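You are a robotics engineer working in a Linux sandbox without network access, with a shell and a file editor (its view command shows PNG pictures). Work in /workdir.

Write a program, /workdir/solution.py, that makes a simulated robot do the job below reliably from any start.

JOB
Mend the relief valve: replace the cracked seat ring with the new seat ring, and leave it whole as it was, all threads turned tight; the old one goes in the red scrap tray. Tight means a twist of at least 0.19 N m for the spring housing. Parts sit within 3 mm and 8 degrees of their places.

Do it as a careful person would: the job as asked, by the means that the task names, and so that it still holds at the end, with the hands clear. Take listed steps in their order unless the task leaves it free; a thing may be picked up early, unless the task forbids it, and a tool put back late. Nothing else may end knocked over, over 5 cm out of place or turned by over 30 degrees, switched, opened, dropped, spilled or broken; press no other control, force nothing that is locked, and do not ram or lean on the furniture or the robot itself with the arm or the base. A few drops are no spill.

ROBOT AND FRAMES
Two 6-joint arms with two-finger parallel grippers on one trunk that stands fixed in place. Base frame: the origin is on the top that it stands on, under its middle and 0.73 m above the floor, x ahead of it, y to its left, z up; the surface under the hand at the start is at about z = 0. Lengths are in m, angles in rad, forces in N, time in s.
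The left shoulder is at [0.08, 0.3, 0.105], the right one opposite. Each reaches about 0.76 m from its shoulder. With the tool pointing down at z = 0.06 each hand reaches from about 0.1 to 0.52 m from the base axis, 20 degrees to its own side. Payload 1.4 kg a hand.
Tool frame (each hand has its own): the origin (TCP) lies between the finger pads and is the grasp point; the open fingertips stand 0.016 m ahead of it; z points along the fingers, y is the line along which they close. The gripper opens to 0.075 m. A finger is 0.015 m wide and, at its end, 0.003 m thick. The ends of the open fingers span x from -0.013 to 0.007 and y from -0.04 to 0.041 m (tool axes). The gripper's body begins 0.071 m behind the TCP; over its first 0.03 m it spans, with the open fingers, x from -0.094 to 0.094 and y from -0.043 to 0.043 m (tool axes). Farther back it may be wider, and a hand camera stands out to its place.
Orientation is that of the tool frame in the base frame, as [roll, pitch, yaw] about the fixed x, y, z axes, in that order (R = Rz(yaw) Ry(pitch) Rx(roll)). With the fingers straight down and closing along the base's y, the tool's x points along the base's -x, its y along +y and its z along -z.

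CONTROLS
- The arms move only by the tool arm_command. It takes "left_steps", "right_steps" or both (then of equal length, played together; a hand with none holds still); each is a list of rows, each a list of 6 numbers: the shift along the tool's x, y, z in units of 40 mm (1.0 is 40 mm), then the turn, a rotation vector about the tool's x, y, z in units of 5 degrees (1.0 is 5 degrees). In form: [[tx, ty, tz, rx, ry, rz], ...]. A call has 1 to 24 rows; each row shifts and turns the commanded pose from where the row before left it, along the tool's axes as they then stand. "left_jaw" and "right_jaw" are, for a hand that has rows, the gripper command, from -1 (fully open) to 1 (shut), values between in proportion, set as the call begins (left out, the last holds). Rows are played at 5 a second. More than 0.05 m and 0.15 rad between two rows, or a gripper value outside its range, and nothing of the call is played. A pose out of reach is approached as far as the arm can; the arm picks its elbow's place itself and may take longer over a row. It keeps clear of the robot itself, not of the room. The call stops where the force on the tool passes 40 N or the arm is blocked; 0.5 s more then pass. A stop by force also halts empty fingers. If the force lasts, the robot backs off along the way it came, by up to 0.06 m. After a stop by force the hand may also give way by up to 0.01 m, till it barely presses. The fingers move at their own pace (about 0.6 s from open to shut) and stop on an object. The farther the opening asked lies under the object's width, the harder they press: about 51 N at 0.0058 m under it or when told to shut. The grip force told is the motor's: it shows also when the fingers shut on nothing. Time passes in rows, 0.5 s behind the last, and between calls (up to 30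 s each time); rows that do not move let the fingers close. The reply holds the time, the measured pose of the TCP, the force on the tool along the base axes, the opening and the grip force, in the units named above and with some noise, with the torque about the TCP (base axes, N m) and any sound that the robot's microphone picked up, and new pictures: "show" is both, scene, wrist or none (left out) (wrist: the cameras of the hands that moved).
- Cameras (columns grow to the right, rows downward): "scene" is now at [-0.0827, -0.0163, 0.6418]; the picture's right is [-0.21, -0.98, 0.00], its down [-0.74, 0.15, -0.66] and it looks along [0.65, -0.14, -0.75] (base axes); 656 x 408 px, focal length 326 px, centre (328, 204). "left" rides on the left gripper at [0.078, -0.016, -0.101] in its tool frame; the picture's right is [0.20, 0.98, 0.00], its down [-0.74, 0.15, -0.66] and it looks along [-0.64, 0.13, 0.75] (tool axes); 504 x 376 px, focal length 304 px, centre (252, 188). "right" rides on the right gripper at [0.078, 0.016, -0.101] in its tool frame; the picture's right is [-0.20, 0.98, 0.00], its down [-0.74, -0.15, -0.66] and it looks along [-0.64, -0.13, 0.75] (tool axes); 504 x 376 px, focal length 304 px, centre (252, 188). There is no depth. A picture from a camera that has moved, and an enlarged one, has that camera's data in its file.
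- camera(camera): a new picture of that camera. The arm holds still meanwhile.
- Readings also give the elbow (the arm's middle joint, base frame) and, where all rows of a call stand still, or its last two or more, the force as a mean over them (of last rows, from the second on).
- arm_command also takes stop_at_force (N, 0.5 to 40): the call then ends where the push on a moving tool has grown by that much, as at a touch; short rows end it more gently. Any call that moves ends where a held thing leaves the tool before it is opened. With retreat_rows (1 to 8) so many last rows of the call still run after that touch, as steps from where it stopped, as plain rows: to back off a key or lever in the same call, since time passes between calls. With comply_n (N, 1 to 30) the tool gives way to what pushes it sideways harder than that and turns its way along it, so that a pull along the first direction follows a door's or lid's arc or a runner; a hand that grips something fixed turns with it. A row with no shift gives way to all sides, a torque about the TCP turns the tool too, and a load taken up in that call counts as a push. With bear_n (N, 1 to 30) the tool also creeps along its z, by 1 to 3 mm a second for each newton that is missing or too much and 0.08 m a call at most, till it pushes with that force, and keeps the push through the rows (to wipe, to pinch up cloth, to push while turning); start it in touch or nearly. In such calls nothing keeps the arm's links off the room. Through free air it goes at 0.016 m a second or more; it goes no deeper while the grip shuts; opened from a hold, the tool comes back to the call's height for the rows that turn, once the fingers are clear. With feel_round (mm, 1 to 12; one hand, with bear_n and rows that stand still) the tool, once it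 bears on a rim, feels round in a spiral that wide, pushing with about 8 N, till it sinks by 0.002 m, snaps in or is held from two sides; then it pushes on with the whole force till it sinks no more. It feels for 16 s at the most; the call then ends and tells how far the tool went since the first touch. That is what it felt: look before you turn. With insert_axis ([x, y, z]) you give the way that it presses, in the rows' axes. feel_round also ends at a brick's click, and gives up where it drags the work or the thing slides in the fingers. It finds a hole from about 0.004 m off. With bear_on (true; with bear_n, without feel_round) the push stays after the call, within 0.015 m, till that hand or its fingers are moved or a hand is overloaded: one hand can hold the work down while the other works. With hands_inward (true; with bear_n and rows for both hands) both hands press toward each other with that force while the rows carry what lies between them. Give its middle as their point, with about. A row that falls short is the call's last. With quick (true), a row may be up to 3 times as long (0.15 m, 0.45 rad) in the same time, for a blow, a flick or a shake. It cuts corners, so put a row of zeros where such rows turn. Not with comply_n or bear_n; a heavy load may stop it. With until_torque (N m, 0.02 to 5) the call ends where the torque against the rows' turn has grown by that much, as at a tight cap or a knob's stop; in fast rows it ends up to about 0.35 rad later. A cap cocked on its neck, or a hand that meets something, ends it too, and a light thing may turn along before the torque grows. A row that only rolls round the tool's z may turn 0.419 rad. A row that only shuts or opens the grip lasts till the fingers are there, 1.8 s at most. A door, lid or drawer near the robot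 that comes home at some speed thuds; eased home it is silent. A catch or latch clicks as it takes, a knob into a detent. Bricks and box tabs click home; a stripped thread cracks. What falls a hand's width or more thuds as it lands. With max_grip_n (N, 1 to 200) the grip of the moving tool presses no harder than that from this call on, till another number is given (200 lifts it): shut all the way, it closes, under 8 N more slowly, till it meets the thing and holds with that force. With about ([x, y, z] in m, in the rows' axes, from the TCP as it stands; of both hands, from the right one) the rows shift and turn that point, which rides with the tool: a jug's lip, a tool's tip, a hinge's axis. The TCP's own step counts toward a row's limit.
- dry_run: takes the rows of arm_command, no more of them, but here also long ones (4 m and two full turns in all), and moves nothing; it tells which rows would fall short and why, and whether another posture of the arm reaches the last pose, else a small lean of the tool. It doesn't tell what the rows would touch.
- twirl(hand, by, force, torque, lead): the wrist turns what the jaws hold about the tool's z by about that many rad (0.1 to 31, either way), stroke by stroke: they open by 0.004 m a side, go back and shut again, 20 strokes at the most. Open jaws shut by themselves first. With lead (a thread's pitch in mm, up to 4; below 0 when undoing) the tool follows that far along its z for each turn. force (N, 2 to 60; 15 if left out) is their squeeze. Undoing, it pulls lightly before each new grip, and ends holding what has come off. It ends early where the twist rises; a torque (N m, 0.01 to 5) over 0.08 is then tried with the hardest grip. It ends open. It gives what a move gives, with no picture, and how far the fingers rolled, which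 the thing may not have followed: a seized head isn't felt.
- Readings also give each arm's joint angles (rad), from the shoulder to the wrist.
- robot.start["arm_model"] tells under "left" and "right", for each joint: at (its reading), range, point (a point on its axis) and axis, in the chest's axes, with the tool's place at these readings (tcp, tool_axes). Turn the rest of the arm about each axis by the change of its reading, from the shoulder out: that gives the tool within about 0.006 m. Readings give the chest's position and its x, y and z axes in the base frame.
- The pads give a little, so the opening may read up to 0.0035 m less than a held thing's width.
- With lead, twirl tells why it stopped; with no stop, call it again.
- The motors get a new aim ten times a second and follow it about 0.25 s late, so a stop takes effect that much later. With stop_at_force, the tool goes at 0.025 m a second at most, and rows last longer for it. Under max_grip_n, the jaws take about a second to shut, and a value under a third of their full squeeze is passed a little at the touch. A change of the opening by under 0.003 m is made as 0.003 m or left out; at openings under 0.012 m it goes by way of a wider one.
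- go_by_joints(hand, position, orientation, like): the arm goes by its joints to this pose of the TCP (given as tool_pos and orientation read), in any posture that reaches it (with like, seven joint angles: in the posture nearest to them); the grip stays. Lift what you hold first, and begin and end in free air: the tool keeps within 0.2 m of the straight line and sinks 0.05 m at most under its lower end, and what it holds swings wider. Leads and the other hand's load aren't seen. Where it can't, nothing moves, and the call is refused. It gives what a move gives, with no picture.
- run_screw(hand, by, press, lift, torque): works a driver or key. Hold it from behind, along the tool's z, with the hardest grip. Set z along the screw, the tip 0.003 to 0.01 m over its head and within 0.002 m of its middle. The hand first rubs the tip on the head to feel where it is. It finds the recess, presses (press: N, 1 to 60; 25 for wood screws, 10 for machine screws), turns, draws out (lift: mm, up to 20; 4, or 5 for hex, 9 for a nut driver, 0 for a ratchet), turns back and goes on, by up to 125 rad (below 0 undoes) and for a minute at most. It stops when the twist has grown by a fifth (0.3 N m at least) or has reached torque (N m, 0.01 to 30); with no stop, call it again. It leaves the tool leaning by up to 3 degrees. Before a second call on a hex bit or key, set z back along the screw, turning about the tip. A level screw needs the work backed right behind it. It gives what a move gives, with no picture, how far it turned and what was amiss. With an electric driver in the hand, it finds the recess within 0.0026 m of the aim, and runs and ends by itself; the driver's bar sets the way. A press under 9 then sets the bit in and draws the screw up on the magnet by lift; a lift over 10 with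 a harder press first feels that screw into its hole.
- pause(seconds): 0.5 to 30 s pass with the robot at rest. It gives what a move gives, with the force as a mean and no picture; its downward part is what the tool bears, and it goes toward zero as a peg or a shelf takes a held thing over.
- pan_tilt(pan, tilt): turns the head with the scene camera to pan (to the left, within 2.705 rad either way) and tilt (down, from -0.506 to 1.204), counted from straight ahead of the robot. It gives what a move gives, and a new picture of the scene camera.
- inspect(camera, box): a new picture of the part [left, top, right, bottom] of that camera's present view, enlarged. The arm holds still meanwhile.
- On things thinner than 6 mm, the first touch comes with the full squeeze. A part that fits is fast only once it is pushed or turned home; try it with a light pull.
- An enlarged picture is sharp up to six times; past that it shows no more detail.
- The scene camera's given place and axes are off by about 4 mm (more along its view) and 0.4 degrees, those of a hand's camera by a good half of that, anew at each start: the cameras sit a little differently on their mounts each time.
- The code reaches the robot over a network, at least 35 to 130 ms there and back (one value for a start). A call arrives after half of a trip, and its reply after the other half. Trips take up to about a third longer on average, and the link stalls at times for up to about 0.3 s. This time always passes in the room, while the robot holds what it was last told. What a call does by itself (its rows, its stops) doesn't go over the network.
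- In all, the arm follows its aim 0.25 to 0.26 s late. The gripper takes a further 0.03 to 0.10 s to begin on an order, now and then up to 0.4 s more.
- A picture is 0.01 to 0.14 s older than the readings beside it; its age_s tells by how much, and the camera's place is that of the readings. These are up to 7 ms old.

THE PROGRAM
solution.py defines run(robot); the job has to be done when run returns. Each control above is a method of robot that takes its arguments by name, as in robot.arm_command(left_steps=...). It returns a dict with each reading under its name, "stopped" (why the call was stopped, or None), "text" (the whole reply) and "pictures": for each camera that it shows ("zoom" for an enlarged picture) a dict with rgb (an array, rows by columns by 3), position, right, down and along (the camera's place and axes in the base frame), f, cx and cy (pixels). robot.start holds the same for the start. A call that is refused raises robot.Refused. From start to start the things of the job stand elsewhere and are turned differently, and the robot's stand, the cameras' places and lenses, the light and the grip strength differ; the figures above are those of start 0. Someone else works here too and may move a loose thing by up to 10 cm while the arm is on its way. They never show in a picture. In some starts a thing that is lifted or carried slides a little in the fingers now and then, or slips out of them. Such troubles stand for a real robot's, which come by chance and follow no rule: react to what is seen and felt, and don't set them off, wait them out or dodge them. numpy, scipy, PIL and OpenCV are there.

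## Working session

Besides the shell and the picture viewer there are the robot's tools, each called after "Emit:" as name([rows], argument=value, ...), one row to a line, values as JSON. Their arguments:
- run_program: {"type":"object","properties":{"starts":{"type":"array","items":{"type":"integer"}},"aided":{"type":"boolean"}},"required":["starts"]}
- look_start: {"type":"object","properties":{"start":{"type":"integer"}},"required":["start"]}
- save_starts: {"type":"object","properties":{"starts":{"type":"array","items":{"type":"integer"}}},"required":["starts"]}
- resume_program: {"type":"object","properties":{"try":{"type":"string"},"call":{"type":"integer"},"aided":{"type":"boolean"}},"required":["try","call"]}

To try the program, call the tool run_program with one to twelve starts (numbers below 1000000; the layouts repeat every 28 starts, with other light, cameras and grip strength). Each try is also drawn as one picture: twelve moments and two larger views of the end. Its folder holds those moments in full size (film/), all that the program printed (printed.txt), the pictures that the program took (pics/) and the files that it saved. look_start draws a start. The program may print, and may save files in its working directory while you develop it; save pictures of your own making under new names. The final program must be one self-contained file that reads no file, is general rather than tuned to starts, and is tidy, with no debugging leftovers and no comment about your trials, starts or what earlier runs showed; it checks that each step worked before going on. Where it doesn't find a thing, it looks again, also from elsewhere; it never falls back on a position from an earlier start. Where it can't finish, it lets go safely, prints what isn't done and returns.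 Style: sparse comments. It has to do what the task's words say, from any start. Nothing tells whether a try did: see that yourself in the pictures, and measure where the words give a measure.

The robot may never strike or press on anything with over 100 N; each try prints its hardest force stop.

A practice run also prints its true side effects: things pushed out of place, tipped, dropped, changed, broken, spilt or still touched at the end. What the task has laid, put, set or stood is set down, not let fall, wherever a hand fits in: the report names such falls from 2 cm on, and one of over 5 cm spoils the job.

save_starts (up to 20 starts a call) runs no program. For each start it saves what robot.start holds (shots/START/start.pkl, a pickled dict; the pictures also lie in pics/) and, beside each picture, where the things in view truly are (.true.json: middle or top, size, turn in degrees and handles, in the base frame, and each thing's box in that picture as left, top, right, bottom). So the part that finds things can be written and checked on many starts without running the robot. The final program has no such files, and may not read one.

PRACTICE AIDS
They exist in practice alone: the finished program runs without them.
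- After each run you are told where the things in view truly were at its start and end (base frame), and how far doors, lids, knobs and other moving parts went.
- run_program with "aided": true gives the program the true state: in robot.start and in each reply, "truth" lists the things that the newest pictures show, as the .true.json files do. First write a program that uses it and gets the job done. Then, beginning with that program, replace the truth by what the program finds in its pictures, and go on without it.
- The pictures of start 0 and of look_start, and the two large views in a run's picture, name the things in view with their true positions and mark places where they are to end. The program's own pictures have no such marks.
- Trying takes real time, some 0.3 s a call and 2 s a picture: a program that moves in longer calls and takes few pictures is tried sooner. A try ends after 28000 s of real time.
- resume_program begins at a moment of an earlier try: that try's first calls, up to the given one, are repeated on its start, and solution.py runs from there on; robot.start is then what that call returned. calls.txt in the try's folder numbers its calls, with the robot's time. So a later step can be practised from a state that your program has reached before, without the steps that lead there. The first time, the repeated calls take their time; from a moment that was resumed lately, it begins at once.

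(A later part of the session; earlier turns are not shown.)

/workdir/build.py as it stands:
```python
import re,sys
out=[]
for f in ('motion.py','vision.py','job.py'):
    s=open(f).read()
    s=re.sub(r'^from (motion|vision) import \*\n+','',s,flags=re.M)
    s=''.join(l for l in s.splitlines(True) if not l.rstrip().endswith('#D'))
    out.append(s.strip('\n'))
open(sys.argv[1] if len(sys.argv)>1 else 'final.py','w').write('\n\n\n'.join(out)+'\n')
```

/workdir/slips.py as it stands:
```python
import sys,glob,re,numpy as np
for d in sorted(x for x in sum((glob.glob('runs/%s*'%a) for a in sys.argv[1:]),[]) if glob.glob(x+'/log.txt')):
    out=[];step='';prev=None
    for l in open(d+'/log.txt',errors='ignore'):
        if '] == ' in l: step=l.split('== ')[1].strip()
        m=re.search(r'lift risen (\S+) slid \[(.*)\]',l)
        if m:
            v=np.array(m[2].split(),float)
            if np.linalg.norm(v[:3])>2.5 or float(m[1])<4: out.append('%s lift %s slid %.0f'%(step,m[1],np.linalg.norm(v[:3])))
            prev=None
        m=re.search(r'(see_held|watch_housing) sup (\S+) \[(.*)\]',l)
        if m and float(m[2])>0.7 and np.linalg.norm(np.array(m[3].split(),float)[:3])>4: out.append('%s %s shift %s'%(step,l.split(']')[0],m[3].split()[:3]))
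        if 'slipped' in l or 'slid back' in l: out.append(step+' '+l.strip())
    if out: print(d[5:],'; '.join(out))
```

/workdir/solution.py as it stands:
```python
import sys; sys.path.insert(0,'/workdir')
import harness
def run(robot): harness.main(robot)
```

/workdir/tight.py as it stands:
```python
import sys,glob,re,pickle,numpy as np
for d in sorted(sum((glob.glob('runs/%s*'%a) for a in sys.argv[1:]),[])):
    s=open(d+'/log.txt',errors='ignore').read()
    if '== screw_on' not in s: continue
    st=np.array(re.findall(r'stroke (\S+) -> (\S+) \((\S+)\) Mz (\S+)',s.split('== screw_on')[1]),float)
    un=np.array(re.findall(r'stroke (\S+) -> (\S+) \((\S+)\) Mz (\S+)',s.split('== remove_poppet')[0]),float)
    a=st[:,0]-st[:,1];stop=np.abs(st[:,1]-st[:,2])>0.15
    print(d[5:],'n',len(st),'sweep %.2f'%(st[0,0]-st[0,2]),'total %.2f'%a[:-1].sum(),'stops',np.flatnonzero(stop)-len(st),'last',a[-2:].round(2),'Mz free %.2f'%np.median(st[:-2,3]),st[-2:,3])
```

View /workdir/tmp/m.png

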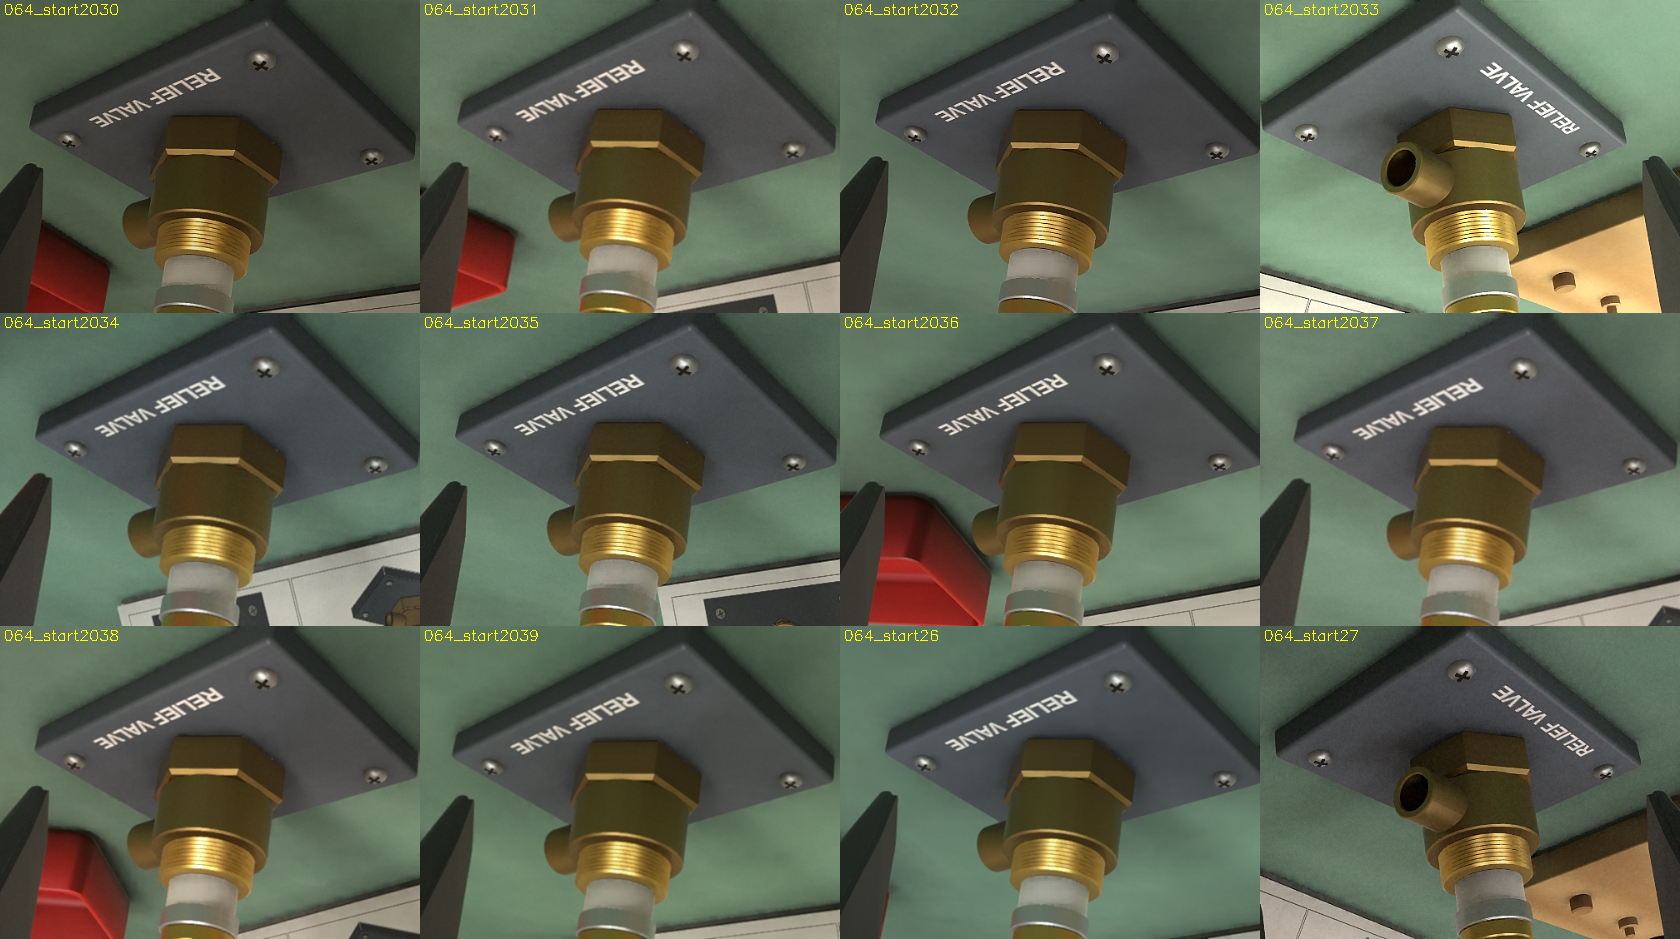

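Emit:
run_program(starts=[27,24,3020,3021,3022,3023,3024,3025,3026,3027,3028,3029])

```text
start 27: the program ran to its end; ended at 596 s after 326 calls; force stops 0; side effects: none; picture: runs/065_start27/film.png
truly, at the start (base frame, m): new seat ring middle [0.257, 0.035, 0.006], turned -170.0 degrees; spring housing middle [0.33, 0.18, 0.097], turned -90.0 degrees; scrap top [0.281, -0.084, 0.004], turned -75.0 degrees; ear defenders middle [0.42, -0.31, 0.041], turned -78.0 degrees; small parts board middle [0.34, 0.4, 0.015], turned -90.0 degrees; relief valve leaflet middle [0.565, 0.151, 0.133], turned -100.0 degrees; red scrap tray middle [0.281, -0.084, 0.018], turned -75.0 degrees; hex key set middle [0.54, 0.6, 0.014], turned -80.0 degrees; spring clamp middle [0.369, 0.7, 0.012], turned -20.0 degrees
truly, at the end (base frame, m): spring housing middle [0.33, 0.18, 0.097], turned -91.0 degrees; cracked seat ring middle [0.285, -0.079, 0.01], turned -126.0 degrees; scrap top [0.281, -0.084, 0.004], turned -75.0 degrees; ear defenders middle [0.42, -0.31, 0.041], turned -78.0 degrees; small parts board middle [0.34, 0.4, 0.015], turned -90.0 degrees; red scrap tray middle [0.281, -0.084, 0.018], turned -75.0 degrees; spring clamp middle [0.369, 0.7, 0.012], turned -20.0 degrees; hex key set middle [0.54, 0.6, 0.014], turned -80.0 degrees; relief valve leaflet middle [0.565, 0.151, 0.133], turned -100.0 degrees

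start 24: the program ran to its end; ended at 623 s after 383 calls; force stops 0; side effects: none; picture: runs/065_start24/film.png
truly, at the start (base frame, m): new seat ring middle [0.24, -0.07, 0.006], turned -138.0 degrees; spring housing middle [0.33, -0.02, 0.097], turned -90.0 degrees; scrap top [0.324, -0.229, 0.004], turned 126.0 degrees; red scrap tray middle [0.324, -0.229, 0.018], turned 126.0 degrees; small parts board middle [0.34, 0.2, 0.015], turned -90.0 degrees; hex key set middle [0.54, 0.4, 0.014], turned -80.0 degrees; spring clamp middle [0.369, 0.5, 0.012], turned -20.0 degrees; ear defenders middle [0.42, -0.51, 0.041], turned -78.0 degrees; relief valve leaflet middle [0.6, -0.049, 0.133], turned -86.0 degrees
truly, at the end (base frame, m): spring housing middle [0.33, -0.02, 0.097], turned -91.0 degrees; cracked seat ring middle [0.325, -0.231, 0.01], turned -121.0 degrees; scrap top [0.324, -0.229, 0.004], turned 126.0 degrees; small parts board middle [0.34, 0.2, 0.015], turned -90.0 degrees; red scrap tray middle [0.324, -0.229, 0.018], turned 126.0 degrees; ear defenders middle [0.42, -0.51, 0.041], turned -78.0 degrees; spring clamp middle [0.369, 0.5, 0.012], turned -20.0 degrees; hex key set middle [0.54, 0.4, 0.014], turned -80.0 degrees; relief valve leaflet middle [0.6, -0.049, 0.133], turned -86.0 degrees

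start 3020: the program ran to its end; ended at 583 s after 346 calls; force stops 0; side effects: none; picture: runs/065_start3020/film.png
truly, at the start (base frame, m): new seat ring middle [0.24, -0.07, 0.006], turned -138.0 degrees; spring housing middle [0.33, -0.02, 0.097], turned -90.0 degrees; scrap top [0.324, -0.229, 0.004], turned 126.0 degrees; red scrap tray middle [0.324, -0.229, 0.018], turned 126.0 degrees; small parts board middle [0.34, 0.2, 0.015], turned -90.0 degrees; hex key set middle [0.54, 0.4, 0.014], turned -80.0 degrees; spring clamp middle [0.369, 0.5, 0.012], turned -20.0 degrees; ear defenders middle [0.42, -0.51, 0.041], turned -78.0 degrees; relief valve leaflet middle [0.6, -0.049, 0.133], turned -86.0 degrees; air silencer middle [0.35, 0.705, 0.044], turned -90.0 degrees; wheel valve middle [0.261, 0.713, 0.045], turned -98.0 degrees
truly, at the end (base frame, m): spring housing middle [0.33, -0.02, 0.097], turned -92.0 degrees; cracked seat ring middle [0.324, -0.229, 0.01], turned -120.0 degrees; scrap top [0.324, -0.229, 0.004], turned 126.0 degrees; red scrap tray middle [0.324, -0.229, 0.018], turned 126.0 degrees; small parts board middle [0.34, 0.2, 0.015], turned -90.0 degrees; ear defenders middle [0.42, -0.51, 0.041], turned -78.0 degrees; spring clamp middle [0.369, 0.5, 0.012], turned -20.0 degrees; hex key set middle [0.54, 0.4, 0.014], turned -80.0 degrees; relief valve leaflet middle [0.6, -0.049, 0.133], turned -86.0 degrees

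start 3021: the program ran to its end; ended at 622 s after 372 calls; force stops 0; side effects: none; picture: runs/065_start3021/film.png
truly, at the start (base frame, m): new seat ring middle [0.231, 0.088, 0.006], turned -81.0 degrees; spring housing middle [0.33, 0.18, 0.097], turned -90.0 degrees; scrap top [0.249, -0.084, 0.004], turned -74.0 degrees; ear defenders middle [0.42, -0.31, 0.041], turned -78.0 degrees; small parts board middle [0.34, 0.4, 0.015], turned -90.0 degrees; relief valve leaflet middle [0.572, 0.092, 0.133], turned -93.0 degrees; red scrap tray middle [0.249, -0.084, 0.018], turned -74.0 degrees; hex key set middle [0.54, 0.6, 0.014], turned -80.0 degrees; spring clamp middle [0.369, 0.7, 0.012], turned -20.0 degrees
truly, at the end (base frame, m): spring housing middle [0.33, 0.18, 0.097], turned -91.0 degrees; cracked seat ring middle [0.254, -0.082, 0.01], turned -131.0 degrees; scrap top [0.249, -0.084, 0.004], turned -74.0 degrees; ear defenders middle [0.42, -0.31, 0.041], turned -78.0 degrees; small parts board middle [0.34, 0.4, 0.015], turned -90.0 degrees; red scrap tray middle [0.249, -0.084, 0.018], turned -74.0 degrees; spring clamp middle [0.369, 0.7, 0.012], turned -20.0 degrees; hex key set middle [0.54, 0.6, 0.014], turned -80.0 degrees; relief valve leaflet middle [0.572, 0.092, 0.133], turned -93.0 degrees

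start 3022: the program ran to its end; ended at 602 s after 347 calls; force stops 0; side effects: none; picture: runs/065_start3022/film.png
truly, at the start (base frame, m): new seat ring middle [0.449, -0.036, 0.006], turned 59.0 degrees; spring housing middle [0.33, -0.02, 0.097], turned -90.0 degrees; scrap top [0.323, -0.255, 0.004], turned -117.0 degrees; red scrap tray middle [0.323, -0.255, 0.018], turned -117.0 degrees; small parts board middle [0.34, 0.2, 0.015], turned -90.0 degrees; hex key set middle [0.54, 0.4, 0.014], turned -80.0 degrees; spring clamp middle [0.369, 0.5, 0.012], turned -20.0 degrees; ear defenders middle [0.42, -0.51, 0.041], turned -78.0 degrees; relief valve leaflet middle [0.624, 0.027, 0.133], turned -89.0 degrees
truly, at the end (base frame, m): spring housing middle [0.33, -0.02, 0.097], turned -91.0 degrees; cracked seat ring middle [0.331, -0.263, 0.01], turned -126.0 degrees; scrap top [0.325, -0.263, 0.004], turned -117.0 degrees; red scrap tray middle [0.325, -0.263, 0.018], turned -117.0 degrees; small parts board middle [0.34, 0.2, 0.015], turned -90.0 degrees; ear defenders middle [0.42, -0.51, 0.041], turned -78.0 degrees; spring clamp middle [0.369, 0.5, 0.012], turned -20.0 degrees; hex key set middle [0.54, 0.4, 0.014], turned -80.0 degrees; relief valve leaflet middle [0.624, 0.027, 0.133], turned -89.0 degrees

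start 3023: the program ran to its end; ended at 604 s after 344 calls; force stops 0; side effects: none; picture: runs/065_start3023/film.png
truly, at the start (base frame, m): new seat ring middle [0.257, 0.035, 0.006], turned -170.0 degrees; spring housing middle [0.33, 0.18, 0.097], turned -90.0 degrees; scrap top [0.281, -0.084, 0.004], turned -75.0 degrees; ear defenders middle [0.42, -0.31, 0.041], turned -78.0 degrees; small parts board middle [0.34, 0.4, 0.015], turned -90.0 degrees; relief valve leaflet middle [0.565, 0.151, 0.133], turned -100.0 degrees; red scrap tray middle [0.281, -0.084, 0.018], turned -75.0 degrees; hex key set middle [0.54, 0.6, 0.014], turned -80.0 degrees; spring clamp middle [0.369, 0.7, 0.012], turned -20.0 degrees
truly, at the end (base frame, m): spring housing middle [0.33, 0.18, 0.097], turned -91.0 degrees; cracked seat ring middle [0.277, -0.084, 0.01], turned -126.0 degrees; scrap top [0.276, -0.087, 0.004], turned -74.0 degrees; ear defenders middle [0.42, -0.31, 0.041], turned -78.0 degrees; small parts board middle [0.34, 0.4, 0.015], turned -90.0 degrees; red scrap tray middle [0.276, -0.087, 0.018], turned -74.0 degrees; spring clamp middle [0.369, 0.7, 0.012], turned -20.0 degrees; hex key set middle [0.54, 0.6, 0.014], turned -80.0 degrees; relief valve leaflet middle [0.565, 0.151, 0.133], turned -100.0 degrees

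start 3024: the program ran to its end; ended at 338 s after 211 calls; force stops 0; side effects: none; picture: runs/065_start3024/film.png
truly, at the start (base frame, m): spring housing middle [0.33, -0.02, 0.097], turned -90.0 degrees; scrap top [0.259, -0.209, 0.004], turned -99.0 degrees; small parts board middle [0.34, 0.2, 0.015], turned -90.0 degrees; red scrap tray middle [0.259, -0.209, 0.018], turned -99.0 degrees; hex key set middle [0.54, 0.4, 0.014], turned -80.0 degrees; spring clamp middle [0.369, 0.5, 0.012], turned -20.0 degrees; ear defenders middle [0.42, -0.51, 0.041], turned -78.0 degrees; relief valve leaflet middle [0.572, -0.092, 0.133], turned -87.0 degrees
truly, at the end (base frame, m): new seat ring middle [0.396, -0.013, 0.006], turned -110.0 degrees; valve poppet middle [0.259, -0.037, 0.03], turned 127.0 degrees; spring plate middle [0.265, -0.042, 0.017], turned 150.0 degrees; valve spring middle [0.257, -0.035, 0.033], turned 163.0 degrees; spring button middle [0.212, 0.052, 0.009], turned 127.0 degrees; spring housing middle [0.168, -0.021, 0.047], turned 173.0 degrees; cracked seat ring middle [0.226, -0.08, 0.006], turned -173.0 degrees; scrap top [0.259, -0.209, 0.004], turned -99.0 degrees; small parts board middle [0.34, 0.2, 0.015], turned -90.0 degrees; ear defenders middle [0.42, -0.51, 0.041], turned -78.0 degrees; red scrap tray middle [0.259, -0.209, 0.018], turned -99.0 degrees; spring clamp middle [0.369, 0.5, 0.012], turned -20.0 degrees; hex key set middle [0.54, 0.4, 0.014], turned -80.0 degrees; relief valve leaflet middle [0.572, -0.092, 0.133], turned -87.0 degrees
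motion.Trouble: the poppet and spring cannot be found

start 3025: the program ran to its end; ended at 605 s after 351 calls; force stops 0; side effects: none; picture: runs/065_start3025/film.png
truly, at the start (base frame, m): new seat ring middle [0.235, 0.106, 0.006], turned 126.0 degrees; spring housing middle [0.33, 0.18, 0.097], turned -90.0 degrees; scrap top [0.329, -0.14, 0.004], turned -97.0 degrees; ear defenders middle [0.42, -0.31, 0.041], turned -78.0 degrees; small parts board middle [0.34, 0.4, 0.015], turned -90.0 degrees; red scrap tray middle [0.329, -0.14, 0.018], turned -97.0 degrees; relief valve leaflet middle [0.56, 0.105, 0.133], turned -101.0 degrees; hex key set middle [0.54, 0.6, 0.014], turned -80.0 degrees; spring clamp middle [0.369, 0.7, 0.012], turned -20.0 degrees
truly, at the end (base frame, m): spring housing middle [0.33, 0.18, 0.097], turned -90.0 degrees; cracked seat ring middle [0.334, -0.143, 0.01], turned -129.0 degrees; scrap top [0.33, -0.141, 0.004], turned -97.0 degrees; ear defenders middle [0.42, -0.31, 0.041], turned -78.0 degrees; small parts board middle [0.34, 0.4, 0.015], turned -90.0 degrees; red scrap tray middle [0.33, -0.141, 0.018], turned -97.0 degrees; spring clamp middle [0.369, 0.7, 0.012], turned -20.0 degrees; hex key set middle [0.54, 0.6, 0.014], turned -80.0 degrees; relief valve leaflet middle [0.56, 0.105, 0.133], turned -101.0 degrees

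start 3026: the program ran to its end; ended at 692 s after 466 calls; force stops 0; side effects: none; picture: runs/065_start3026/film.png
truly, at the start (base frame, m): new seat ring middle [0.237, -0.038, 0.006], turned -57.0 degrees; spring housing middle [0.33, -0.02, 0.097], turned -90.0 degrees; scrap top [0.356, -0.222, 0.004], turned -104.0 degrees; red scrap tray middle [0.356, -0.222, 0.018], turned -104.0 degrees; small parts board middle [0.34, 0.2, 0.015], turned -90.0 degrees; hex key set middle [0.54, 0.4, 0.014], turned -80.0 degrees; spring clamp middle [0.369, 0.5, 0.012], turned -20.0 degrees; ear defenders middle [0.42, -0.51, 0.041], turned -78.0 degrees; relief valve leaflet middle [0.592, -0.131, 0.133], turned -91.0 degrees
truly, at the end (base frame, m): spring housing middle [0.33, -0.02, 0.097], turned -108.0 degrees; cracked seat ring middle [0.357, -0.222, 0.01], turned -120.0 degrees; scrap top [0.356, -0.222, 0.004], turned -104.0 degrees; red scrap tray middle [0.356, -0.222, 0.018], turned -104.0 degrees; small parts board middle [0.34, 0.2, 0.015], turned -90.0 degrees; ear defenders middle [0.42, -0.51, 0.041], turned -78.0 degrees; spring clamp middle [0.369, 0.5, 0.012], turned -20.0 degrees; hex key set middle [0.54, 0.4, 0.014], turned -80.0 degrees; relief valve leaflet middle [0.592, -0.131, 0.133], turned -91.0 degrees

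start 3027: the program ran to its end; ended at 620 s after 370 calls; force stops 0; side effects: none; picture: runs/065_start3027/film.png
truly, at the start (base frame, m): new seat ring middle [0.262, 0.027, 0.006], turned 68.0 degrees; spring housing middle [0.33, 0.18, 0.097], turned -90.0 degrees; scrap top [0.372, -0.132, 0.004], turned -67.0 degrees; ear defenders middle [0.42, -0.31, 0.041], turned -78.0 degrees; small parts board middle [0.34, 0.4, 0.015], turned -90.0 degrees; red scrap tray middle [0.372, -0.132, 0.018], turned -67.0 degrees; relief valve leaflet middle [0.604, 0.085, 0.133], turned -85.0 degrees; hex key set middle [0.54, 0.6, 0.014], turned -80.0 degrees; spring clamp middle [0.369, 0.7, 0.012], turned -20.0 degrees
truly, at the end (base frame, m): valve poppet middle [0.33, 0.18, 0.101], turned -90.0 degrees; spring housing middle [0.33, 0.18, 0.097], turned -91.0 degrees; cracked seat ring middle [0.368, -0.134, 0.01], turned -116.0 degrees; scrap top [0.37, -0.137, 0.004], turned -66.0 degrees; ear defenders middle [0.42, -0.31, 0.041], turned -78.0 degrees; small parts board middle [0.34, 0.4, 0.015], turned -90.0 degrees; red scrap tray middle [0.37, -0.137, 0.018], turned -66.0 degrees; spring clamp middle [0.369, 0.7, 0.012], turned -20.0 degrees; hex key set middle [0.54, 0.6, 0.014], turned -80.0 degrees

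start 3028: the program ran to its end; ended at 588 s after 342 calls; force stops 0; side effects: none; picture: runs/065_start3028/film.png
truly, at the start (base frame, m): new seat ring middle [0.229, 0.007, 0.006], turned -173.0 degrees; spring housing middle [0.33, -0.02, 0.097], turned -90.0 degrees; scrap top [0.288, -0.186, 0.004], turned 7.0 degrees; small parts board middle [0.34, 0.2, 0.015], turned -90.0 degrees; red scrap tray middle [0.288, -0.186, 0.018], turned 7.0 degrees; hex key set middle [0.54, 0.4, 0.014], turned -80.0 degrees; spring clamp middle [0.369, 0.5, 0.012], turned -20.0 degrees; ear defenders middle [0.42, -0.51, 0.041], turned -78.0 degrees; relief valve leaflet middle [0.612, -0.145, 0.133], turned -94.0 degrees
truly, at the end (base frame, m): spring housing middle [0.33, -0.02, 0.097], turned -91.0 degrees; cracked seat ring middle [0.29, -0.186, 0.01], turned -109.0 degrees; scrap top [0.288, -0.186, 0.004], turned 7.0 degrees; small parts board middle [0.34, 0.2, 0.015], turned -90.0 degrees; ear defenders middle [0.42, -0.51, 0.041], turned -78.0 degrees; red scrap tray middle [0.288, -0.186, 0.018], turned 7.0 degrees; spring clamp middle [0.369, 0.5, 0.012], turned -20.0 degrees; hex key set middle [0.54, 0.4, 0.014], turned -80.0 degrees; relief valve leaflet middle [0.612, -0.145, 0.133], turned -94.0 degrees

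start 3029: the program ran to its end; ended at 587 s after 333 calls; force stops 0; side effects: none; picture: runs/065_start3029/film.png
truly, at the start (base frame, m): new seat ring middle [0.251, -0.111, 0.006], turned 75.0 degrees; spring housing middle [0.33, -0.02, 0.097], turned -90.0 degrees; scrap top [0.317, -0.221, 0.004], turned -87.0 degrees; small parts board middle [0.34, 0.2, 0.015], turned -90.0 degrees; red scrap tray middle [0.317, -0.221, 0.018], turned -87.0 degrees; hex key set middle [0.54, 0.4, 0.014], turned -80.0 degrees; spring clamp middle [0.369, 0.5, 0.012], turned -20.0 degrees; ear defenders middle [0.42, -0.51, 0.041], turned -78.0 degrees; relief valve leaflet middle [0.549, 0.003, 0.133], turned -89.0 degrees
truly, at the end (base frame, m): spring housing middle [0.33, -0.02, 0.097], turned -90.0 degrees; cracked seat ring middle [0.319, -0.222, 0.01], turned -119.0 degrees; scrap top [0.317, -0.221, 0.004], turned -87.0 degrees; red scrap tray middle [0.317, -0.221, 0.018], turned -87.0 degrees; small parts board middle [0.34, 0.2, 0.015], turned -90.0 degrees; ear defenders middle [0.42, -0.51, 0.041], turned -78.0 degrees; spring clamp middle [0.369, 0.5, 0.012], turned -20.0 degrees; hex key set middle [0.54, 0.4, 0.014], turned -80.0 degrees; relief valve leaflet middle [0.549, 0.003, 0.133], turned -89.0 degrees
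```

```bash
cd /workdir && cp old/solution_063.py solution.py; sed -n '/== remove_housing/,$p' runs/065_start3024/log.txt | grep -av 'stroke\|^  File\|^    ' | cut -c1-150 | head -90; python slips.py 065; python tight.py 065
```

```text
[25 28] == remove_housing
[27 29]   fit013 reach_housing.s sup 0.96 [-0.5  1.7  1.   3.8 -1.3  0.9]
[81 200]   fit014 see_held sup 0.81 [-0.3  0.   0.5 -2.3 -0.6 -0. ]
[81 200] held [30.87  0.4  70.53] axis [-0.43 -0.   -0.9 ] op 44.7
[83 201]   fit015 see_held sup 0.86 [-0.1 -0.4  0.3  3.2 -4.9  0. ]
[83 201] held [30.64  0.39 70.26] axis [-0.43 -0.   -0.9 ] op 44.7
[83 201] lift risen 11.9 slid [-0.23 -0.01 -0.27  0.53 -6.37 -0.21] op 44.7
[87 206]   fit016 see_held sup 0.86 [-0.5 -0.3  0.4  1.5 -2.8 -0. ]
[87 206] held [30.53  0.42 70.05] axis [-0.42 -0.   -0.91] op 44.7
[87 206] choose [ 0.19 -0.02  0.  ] swing 0.00 lean 0.44 merit 3.0
[87 206] choose [0.18 0.02 0.  ] swing 0.00 lean 0.44 merit 3.0
[87 206] choose [ 0.16 -0.05  0.  ] swing 0.00 lean 0.44 merit 3.0
[87 206] choose [ 0.15 -0.01  0.  ] swing 0.20 lean 0.44 merit 3.0
[87 206] choose [ 0.41 -0.14  0.  ] swing 0.00 lean 0.44 merit 3.0
[87 206] choose [0.16 0.06 0.  ] swing 0.00 lean 0.44 merit 3.0
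[89 208]   STOP arm_command stopped in row 1 (right hand): the held thing left the tool; the commanded pose is now the measured one
[90 210] the spring housing slipped out of the fingers
[99 218]   fit017 find sup 0.16 [-0.6  4.4 -0.1  0.   0.   0. ]
[100 218]   fit018 find sup 0.13 [3.2 9.2 0.1 0.  0.  0. ]
[101 218]   fit019 find sup 0.13 [-3.6 10.8 -0.9  0.   0.   0. ]
[102 218]   fit020 find sup 0.09 [-2.1  5.4 -0.2  0.   0.   0. ]
[103 218]   fit021 find sup 0.91 [  8.2  20.7  11.  -79.2 -98.3 491.2]
[103 218]   fit022 find sup 0.92 [  -8.7    3.7   10.8  -64.9 -106.4  -32.6]
[103 218]   fit023 find sup 0.93 [ -14.9  -19.5   10.8  -51.5 -116.2 -556.1]
[105 223] righting 1.2 right lean [ 0.49 -0.32 -0.81] to [[0.   0.   1.  ]
 [0.19 0.   0.  ]]
[109 232]   fit024 close_in sup 0.83 [  1.4  -1.8   8.  -10.9 -17.6  -1.1]
[111 234]   fit025 close_in sup 0.98 [-0.4  0.4  0.1 -0.6 -1.  -0.9]
[113 235]   fit026 close_in sup 0.98 [-0.6  0.3 -0.6  0.4  0.7  0.6]
[116 238]   fit027 see_held sup 0.98 [-0.4 -0.1  0.1  0.7  2.7  6. ]
[116 238] held [61.35 -0.31 36.08] axis [-0.88  0.01 -0.48] op 43.2
[118 240]   fit028 see_held sup 0.97 [-0.  -0.9  0.1  1.4  2.4  0.8]
[118 240] held [61.22 -0.34 36.25] axis [-0.87  0.01 -0.48] op 43.2
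[118 240] lift risen 7.1 slid [-0.13 -0.04  0.16  2.16 -2.46  0.26] op 43.2
[120 241]   fit029 see_held sup 0.98 [ 0.5 -1.   0.3 -1.9 -3.1  0.1]
[120 241] held [61.34 -0.38 36.15] axis [-0.88  0.01 -0.48] op 43.2
[122 243]   fit030 see_held sup 0.99 [ 0.3 -0.8  0.3 -0.5 -0.6 -0.1]
[122 243] held [61.34 -0.38 36.17] axis [-0.88  0.01 -0.48] op 43.2
[124 244]   fit031 see_held sup 0.99 [ 0.2 -1.1  0.3  0.8  1.6 -1.4]
[124 244] held [61.27 -0.37 36.27] axis [-0.88  0.01 -0.48] op 43.2
[126 246]   fit032 see_held sup 0.93 [ 0.6 -1.2  0.4 -0.4 -0.8  0.6]
[126 246] held [61.34 -0.33 36.08] axis [-0.88  0.01 -0.48] op 43.2
[128 247]   fit033 see_held sup 0.93 [ 0.  -0.7 -0.  -0.1 -0.2  0.2]
[128 247] held [61.29 -0.35 36.19] axis [-0.88  0.01 -0.48] op 43.2
[130 249]   fit034 see_held sup 0.92 [ 0.1 -1.  -0.3  1.3 -0.9  0.9]
[130 249] held [61.19 -0.39 36.34] axis [-0.87  0.01 -0.48] op 43.2
[132 250]   fit035 see_held sup 0.85 [ 0.  -1.1 -0.1 -0.4 -0.2  0. ]
[132 250] held [61.18 -0.38 36.34] axis [-0.88  0.01 -0.48] op 43.2
[134 251]   fit036 see_held sup 0.93 [ 0.4 -1.1 -0.3 -2.3  0.3 -0.1]
[134 251] held [61.22 -0.33 36.36] axis [-0.88  0.01 -0.48] op 43.2
[136 253]   fit037 see_held sup 0.92 [ 0.2 -0.6 -0.4  1.  -1.6  0. ]
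[136 253] held [61.13 -0.3  36.51] axis [-0.88  0.01 -0.48] op 43.2
[138 254]   fit038 see_held sup 0.92 [ 0.1 -0.9 -0.2  1.2  0.8 -0. ]
[138 254] held [61.1  -0.24 36.55] axis [-0.87  0.01 -0.48] op 43.2
[140 255]   fit039 see_held sup 0.91 [ 0.  -1.  -0.4 -2.4 -1.9  0. ]
[140 255] held [61.17 -0.32 36.45] axis [-0.88  0.01 -0.48] op 43.2
[149 267]   fit040 find sup 0.88 [ 0.4 -0.3  1.1  0.   0.   0. ]
[151 269] choose [0.19 0.   0.  ] swing 0.00 lean 0.45 merit 3.0
[154 274]   fit041 close_in sup 0.92 [ 1.  -0.3  0.9  0.   0.   0. ]
[156 276]   fit042 close_in sup 0.84 [0.1 0.2 0.1 0.  0.  0. ]
[158 277]   fit043 close_in sup 0.84 [ 0.5  0.5 -0.4  0.   0.   0. ]
[162 282]   fit044 see_held sup 0.86 [-0.4 -0.1  0.2 -8.   6.3 -0. ]
[162 282] held [32.7   0.41 73.12] axis [-0.45 -0.   -0.89] op 44.2
[164 284]   fit045 see_held sup 0.84 [-0.1 -0.7 -0.5 -4.5  2.6 -0. ]
[164 284] held [32.91  0.34 73.43] axis [-0.45 -0.01 -0.89] op 44.0
[164 284] lift risen 11.4 slid [ 0.21 -0.06  0.31 -1.12  4.74  0.9 ] op 44.0
[168 292]   fit046 see_held sup 0.79 [ -0.4  -0.6   1.6  20.2 -16.6  -0.1]
[168 292] held [32.22  0.22 71.93] axis [-0.43  0.   -0.9 ] op 44.0
[168 292] choose [ 0.17 -0.02  0.  ] swing 0.00 lean 0.44 merit 3.0
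[168 292] choose [ 0.41 -0.14  0.  ] swing 0.00 lean 0.44 merit 3.0
[168 292] choose [0.14 0.01 0.  ] swing 0.80 lean 0.44 merit 3.0
[168 292] choose [ 0.13 -0.04  0.  ] swing 0.40 lean 0.44 merit 3.0
[168 292] choose [0.13 0.05 0.  ] swing 0.80 lean 0.44 merit 2.5
[168 292] choose [0.15 0.1  0.  ] swing 0.00 lean 0.44 merit 3.0
[172 297]   fit047 see_held sup 0.86 [ -0.3  -0.7  -1.  -16.   10.7  -0.1]
[172 297] held [32.76  0.28 72.93] axis [-0.44 -0.   -0.9 ] op 44.0
[178 303]   fit048 park_housing sup 0.91 [-1.3 -5.8  1.   0.   0.   0. ]
[180 308] == remove_poppet
[181 309] choose [ 0.33 -0.02  0.07] swing 0.00 lean 0.60 merit 3.0
[184 313]   fit049 see_seated.s sup 0.85 [-1.6 -2.2  0.2 -2.7  8.2  3. ]
[184 313]   fit050 see_seated sup 0.17 [-0.6  0.3 -1.7 -6.7  2.2 -0.1]
[184 313] seated [-0.61  0.27 -1.72 -6.67  2.24 -0.05] False
[188 318]   fit051 find sup 0.45 [ 9.3 -3.6  0.3  0.   0.   0. ]
[191 321]   fit052 find sup 0.30 [ 7.5 -2.9  0.2  0.   0.   0. ]
[199 328]   fit053 find sup 0.52 [10.3 -7.8  0.3  0.   0.   0. ]
[202 331]   fit054 find sup 0.50 [ 9.8 -7.   0.4  0.   0.   0. ]
[203 331]   fit055 find sup 0.26 [ 2.5 -1.3 -0.   0.   0.   0. ]
[203 331] Traceback (most recent call last):
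motion.Trouble: the poppet and spring cannot be found

065_start27 fit_poppet [197 335 shift ['0.2', '-0.1', '-4.7']
065_start3024 remove_housing [90 210] the spring housing slipped out of the fingers
065_start3026 fit_housing [265 374 shift ['-2.', '-4.9', '-3.']; fit_housing [268 375 shift ['2.3', '3.7', '1.8']
065_start3029 fit_housing [222 339 shift ['1.2', '0.2', '9.7']
065_start24 n 12 sweep 2.65 total 25.15 stops [-3 -2 -1] last [0.33 0.33] Mz free 0.08 [0.01 0.  ]
065_start27 n 10 sweep 3.20 total 25.41 stops [-3 -2 -1] last [0.15 0.14] Mz free 0.11 [ 0.01 -0.01]
065_start3020 n 12 sweep 2.65 total 25.22 stops [-3 -2 -1] last [0.34 0.01] Mz free 0.08 [ 0.   -0.04]
065_start3021 n 12 sweep 3.20 total 25.96 stops [-5 -3 -2 -1] last [0.13 0.13] Mz free 0.08 [0.07 0.06]
065_start3022 n 13 sweep 2.90 total 25.98 stops [-5 -3 -2 -1] last [0.31 0.31] Mz free 0.09 [-0.05  0.02]
065_start3023 n 10 sweep 3.20 total 25.28 stops [-3 -2 -1] last [0.04 0.14] Mz free 0.09 [ 0.04 -0.07]
065_start3025 n 10 sweep 3.20 total 25.37 stops [-3 -2 -1] last [0.15 0.14] Mz free 0.10 [0.02 0.04]
065_start3026 n 12 sweep 2.70 total 25.84 stops [-3 -2 -1] last [0.12 0.1 ] Mz free 0.08 [ 0.1  -0.08]
065_start3027 n 10 sweep 3.20 total 25.30 stops [-3 -2 -1] last [0.03 0.15] Mz free 0.11 [ 0.07 -0.01]
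065_start3028 n 11 sweep 2.95 total 25.23 stops [-3 -2 -1] last [0.31 0.01] Mz free 0.08 [0.02 0.  ]
065_start3029 n 14 sweep 2.65 total 25.96 stops [-5 -3 -2 -1] last [0.31 0.31] Mz free 0.07 [-0.03 -0.1 ]
```

View /workdir/runs/065_start3024/film.png

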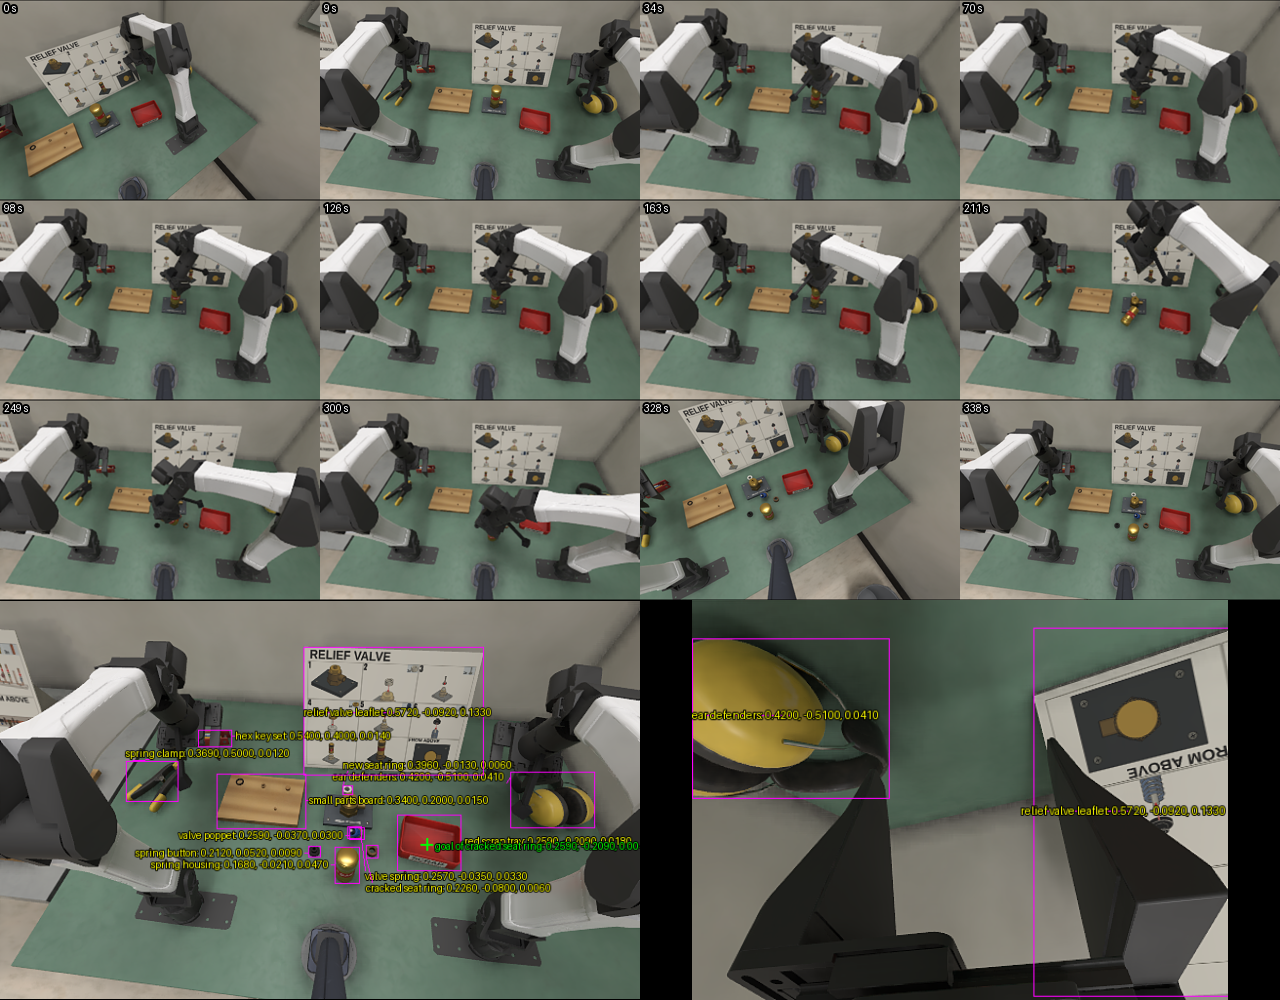

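```bash
cd /workdir && sed -n '/== fit_housing/,/== screw_on/p' runs/065_start3026/log.txt | grep -av 'fit[0-9]* watch_housing.s\|^  File\|^    ' | cut -c1-120 | awk '/watch_housing sup/{s=$(NF-0); split($0,a,"sup "); split(a[2],b," "); sup=b[1]; next} /housing at/{print $0, "sup", sup; next} {print}' | head -110
```

```text
[233 344] == fit_housing
[237 346]   fit061 find sup 0.83 [ 0.7 -2.3  1.1  0.   0.   0. ]
[239 348] choose [0.16 0.06 0.  ] swing 0.00 lean 0.45 merit 3.0
[242 354]   fit062 close_in sup 0.96 [0.2 0.3 0.8 0.  0.  0. ]
[244 355]   fit063 close_in sup 0.97 [ 0.7 -0.6 -0.3  0.   0.   0. ]
[246 356]   fit064 close_in sup 0.86 [-1.1 -0.3 -0.3  0.   0.   0. ]
[250 361]   fit065 see_held sup 0.84 [0.5 0.4 0.9 5.8 5.2 0. ]
[250 361] held [30.22  0.57 72.27] axis [-0.43 -0.   -0.9 ] op 44.0
[252 363]   fit066 see_held sup 0.88 [ 0.2 -1.4 -0.1  0.1 -0.3  0. ]
[252 363] held [30.16  0.61 72.17] axis [-0.42 -0.01 -0.91] op 44.0
[252 363] lift risen 10.8 slid [-0.06  0.04 -0.1  -0.42 -2.1   0.67] op 44.0
[254 365]   fit067 see_held sup 0.86 [ 0.5 -1.3  0.1  2.5 -3.6 -0. ]
[254 365] held [29.97  0.63 71.89] axis [-0.42 -0.   -0.91] op 44.0
[256 367]   fit068 see_held sup 0.93 [ 0.  -0.9 -0.4 -1.5  3.3  0. ]
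[256 367] held [30.04  0.69 72.03] axis [-0.42 -0.01 -0.91] op 44.0
[257 367] label 54
[260 370]   fit069 see_held sup 0.88 [ 0.9 -1.4 -0.7 -4.6 -0.5 -0.3]
[260 370] held [30.09  0.6  72.34] axis [-0.42 -0.01 -0.91] op 44.0
[261 370] label now 13
[261 370] choose [ 0.33 -0.02  0.  ] swing 0.00 lean 0.40 merit 3.0
[265 374] housing at [  1.63  -0.26 157.99] [-42.18 -45.25] sup 
[268 375] housing at [  1.16   1.21 147.1 ] [-39.33 -36.67] sup 
[268 375] miss [2.49 2.39 7.1 ]
[278 382] housing at [ -2.67  -0.88 138.99] [ 1.93 -4.74] sup 
[278 382] miss [-1.59  0.08 -1.01]
[281 384] housing at [ -0.94   0.52 127.1 ] [35.28 22.26] sup 
[281 384] down 0.0 [-0.94  0.52  3.1 ]
[284 390] housing at [  1.8    1.65 124.2 ] [49.39 36.68] sup 
[284 390] down 0.003 [1.8  1.65 0.2 ]
[287 392] housing at [ 0.4   0.69 98.62] [-24.8  -29.41] sup 
[287 392] miss [0.17 0.48 5.62]
[290 395] housing at [-0.85 -0.09 81.14] [22.43 14.58] sup 
[290 395] down 0.0 [-0.85 -0.09  5.14]
[293 400] housing at [ 0.55  0.32 78.3 ] [35.54 29.07] sup 
[293 400] down 0.003 [0.55 0.32 2.3 ]
[296 402] housing at [  1.53   0.81 100.48] [-35.14 -35.53] sup 
[296 402] miss [0.42 0.55 7.48]
[299 405] housing at [ 0.59  0.62 81.89] [15.76  9.78] sup 
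[299 405] down 0.0 [0.59 0.62 5.89]
[302 411] housing at [ 1.88  1.51 78.83] [30.45 22.31] sup 
[302 411] down 0.003 [1.88 1.51 2.83]
[305 412] housing at [  0.38  -0.25 101.33] [-32.49 -35.41] sup 
[305 412] miss [-0.06  0.2   8.33]
[308 415] housing at [-0.45 -0.79 82.51] [17.02 10.63] sup 
[308 415] down 0.0 [-0.45 -0.79  6.51]
[311 421] housing at [ 0.26 -1.02 79.59] [31.51 27.7 ] sup 
[311 421] down 0.003 [ 0.26 -1.02  3.59]
[314 422] housing at [  1.6    0.19 102.06] [-36.93 -37.34] sup 
[314 422] miss [ 0.71 -0.17  9.06]
[317 425] housing at [ 0.58 -0.44 79.35] [20.34 14.15] sup 
[317 425] down 0.0 [ 0.58 -0.44  3.35]
[320 431] housing at [ 2.58  0.63 76.26] [32.13 26.94] sup 
[320 431] down 0.003 [2.58 0.63 0.26]
[323 432] housing at [ 0.57 -0.76 76.01] [-18.53 -20.78] sup 
[323 432] miss [-0.2  -1.44  6.01]
[332 438] housing at [ 0.39  0.95 71.28] [ 1.72 -9.9 ] sup 
[332 438] miss [-0.5   0.16  1.28]
[335 440] housing at [-0.57  0.5  63.68] [28.49 16.71] sup 
[335 440] down 0.0 [-0.57  0.5   6.68]
[338 446] housing at [ 1.03  1.84 61.05] [36.86 20.81] sup 
[338 446] down 0.003 [1.03 1.84 4.05]
[341 448] housing at [ 1.7   1.16 78.96] [-27.11 -32.71] sup 
[341 448] miss [0.33 1.15 8.96]
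[349 453] housing at [ 0.28  0.44 70.81] [  0.46 -11.08] sup 
[349 453] miss [-1.31  0.24  0.81]
[359 460] housing at [ 0.92  0.33 69.44] [10.14  1.58] sup 
[359 460] miss [-0.7   0.1  -0.56]
[362 462] housing at [-0.12 -0.35 59.87] [36.91 23.64] sup 
[362 462] down 0.0 [-0.12 -0.35  2.87]
[365 468] housing at [-0.24  0.15 57.78] [47.83 25.17] sup 
[365 468] down 0.003 [-0.24  0.15  0.78]
[369 474] == screw_on
```

```bash
cd /workdir && python build.py tmp/check_build.py && cmp tmp/check_build.py solution.py && cmp solution.py old/solution_063.py && echo same && wc -l solution.py motion.py vision.py job.py
```

```text
same
  1535 solution.py
   243 motion.py
   407 vision.py
   898 job.py
  3083 total
```

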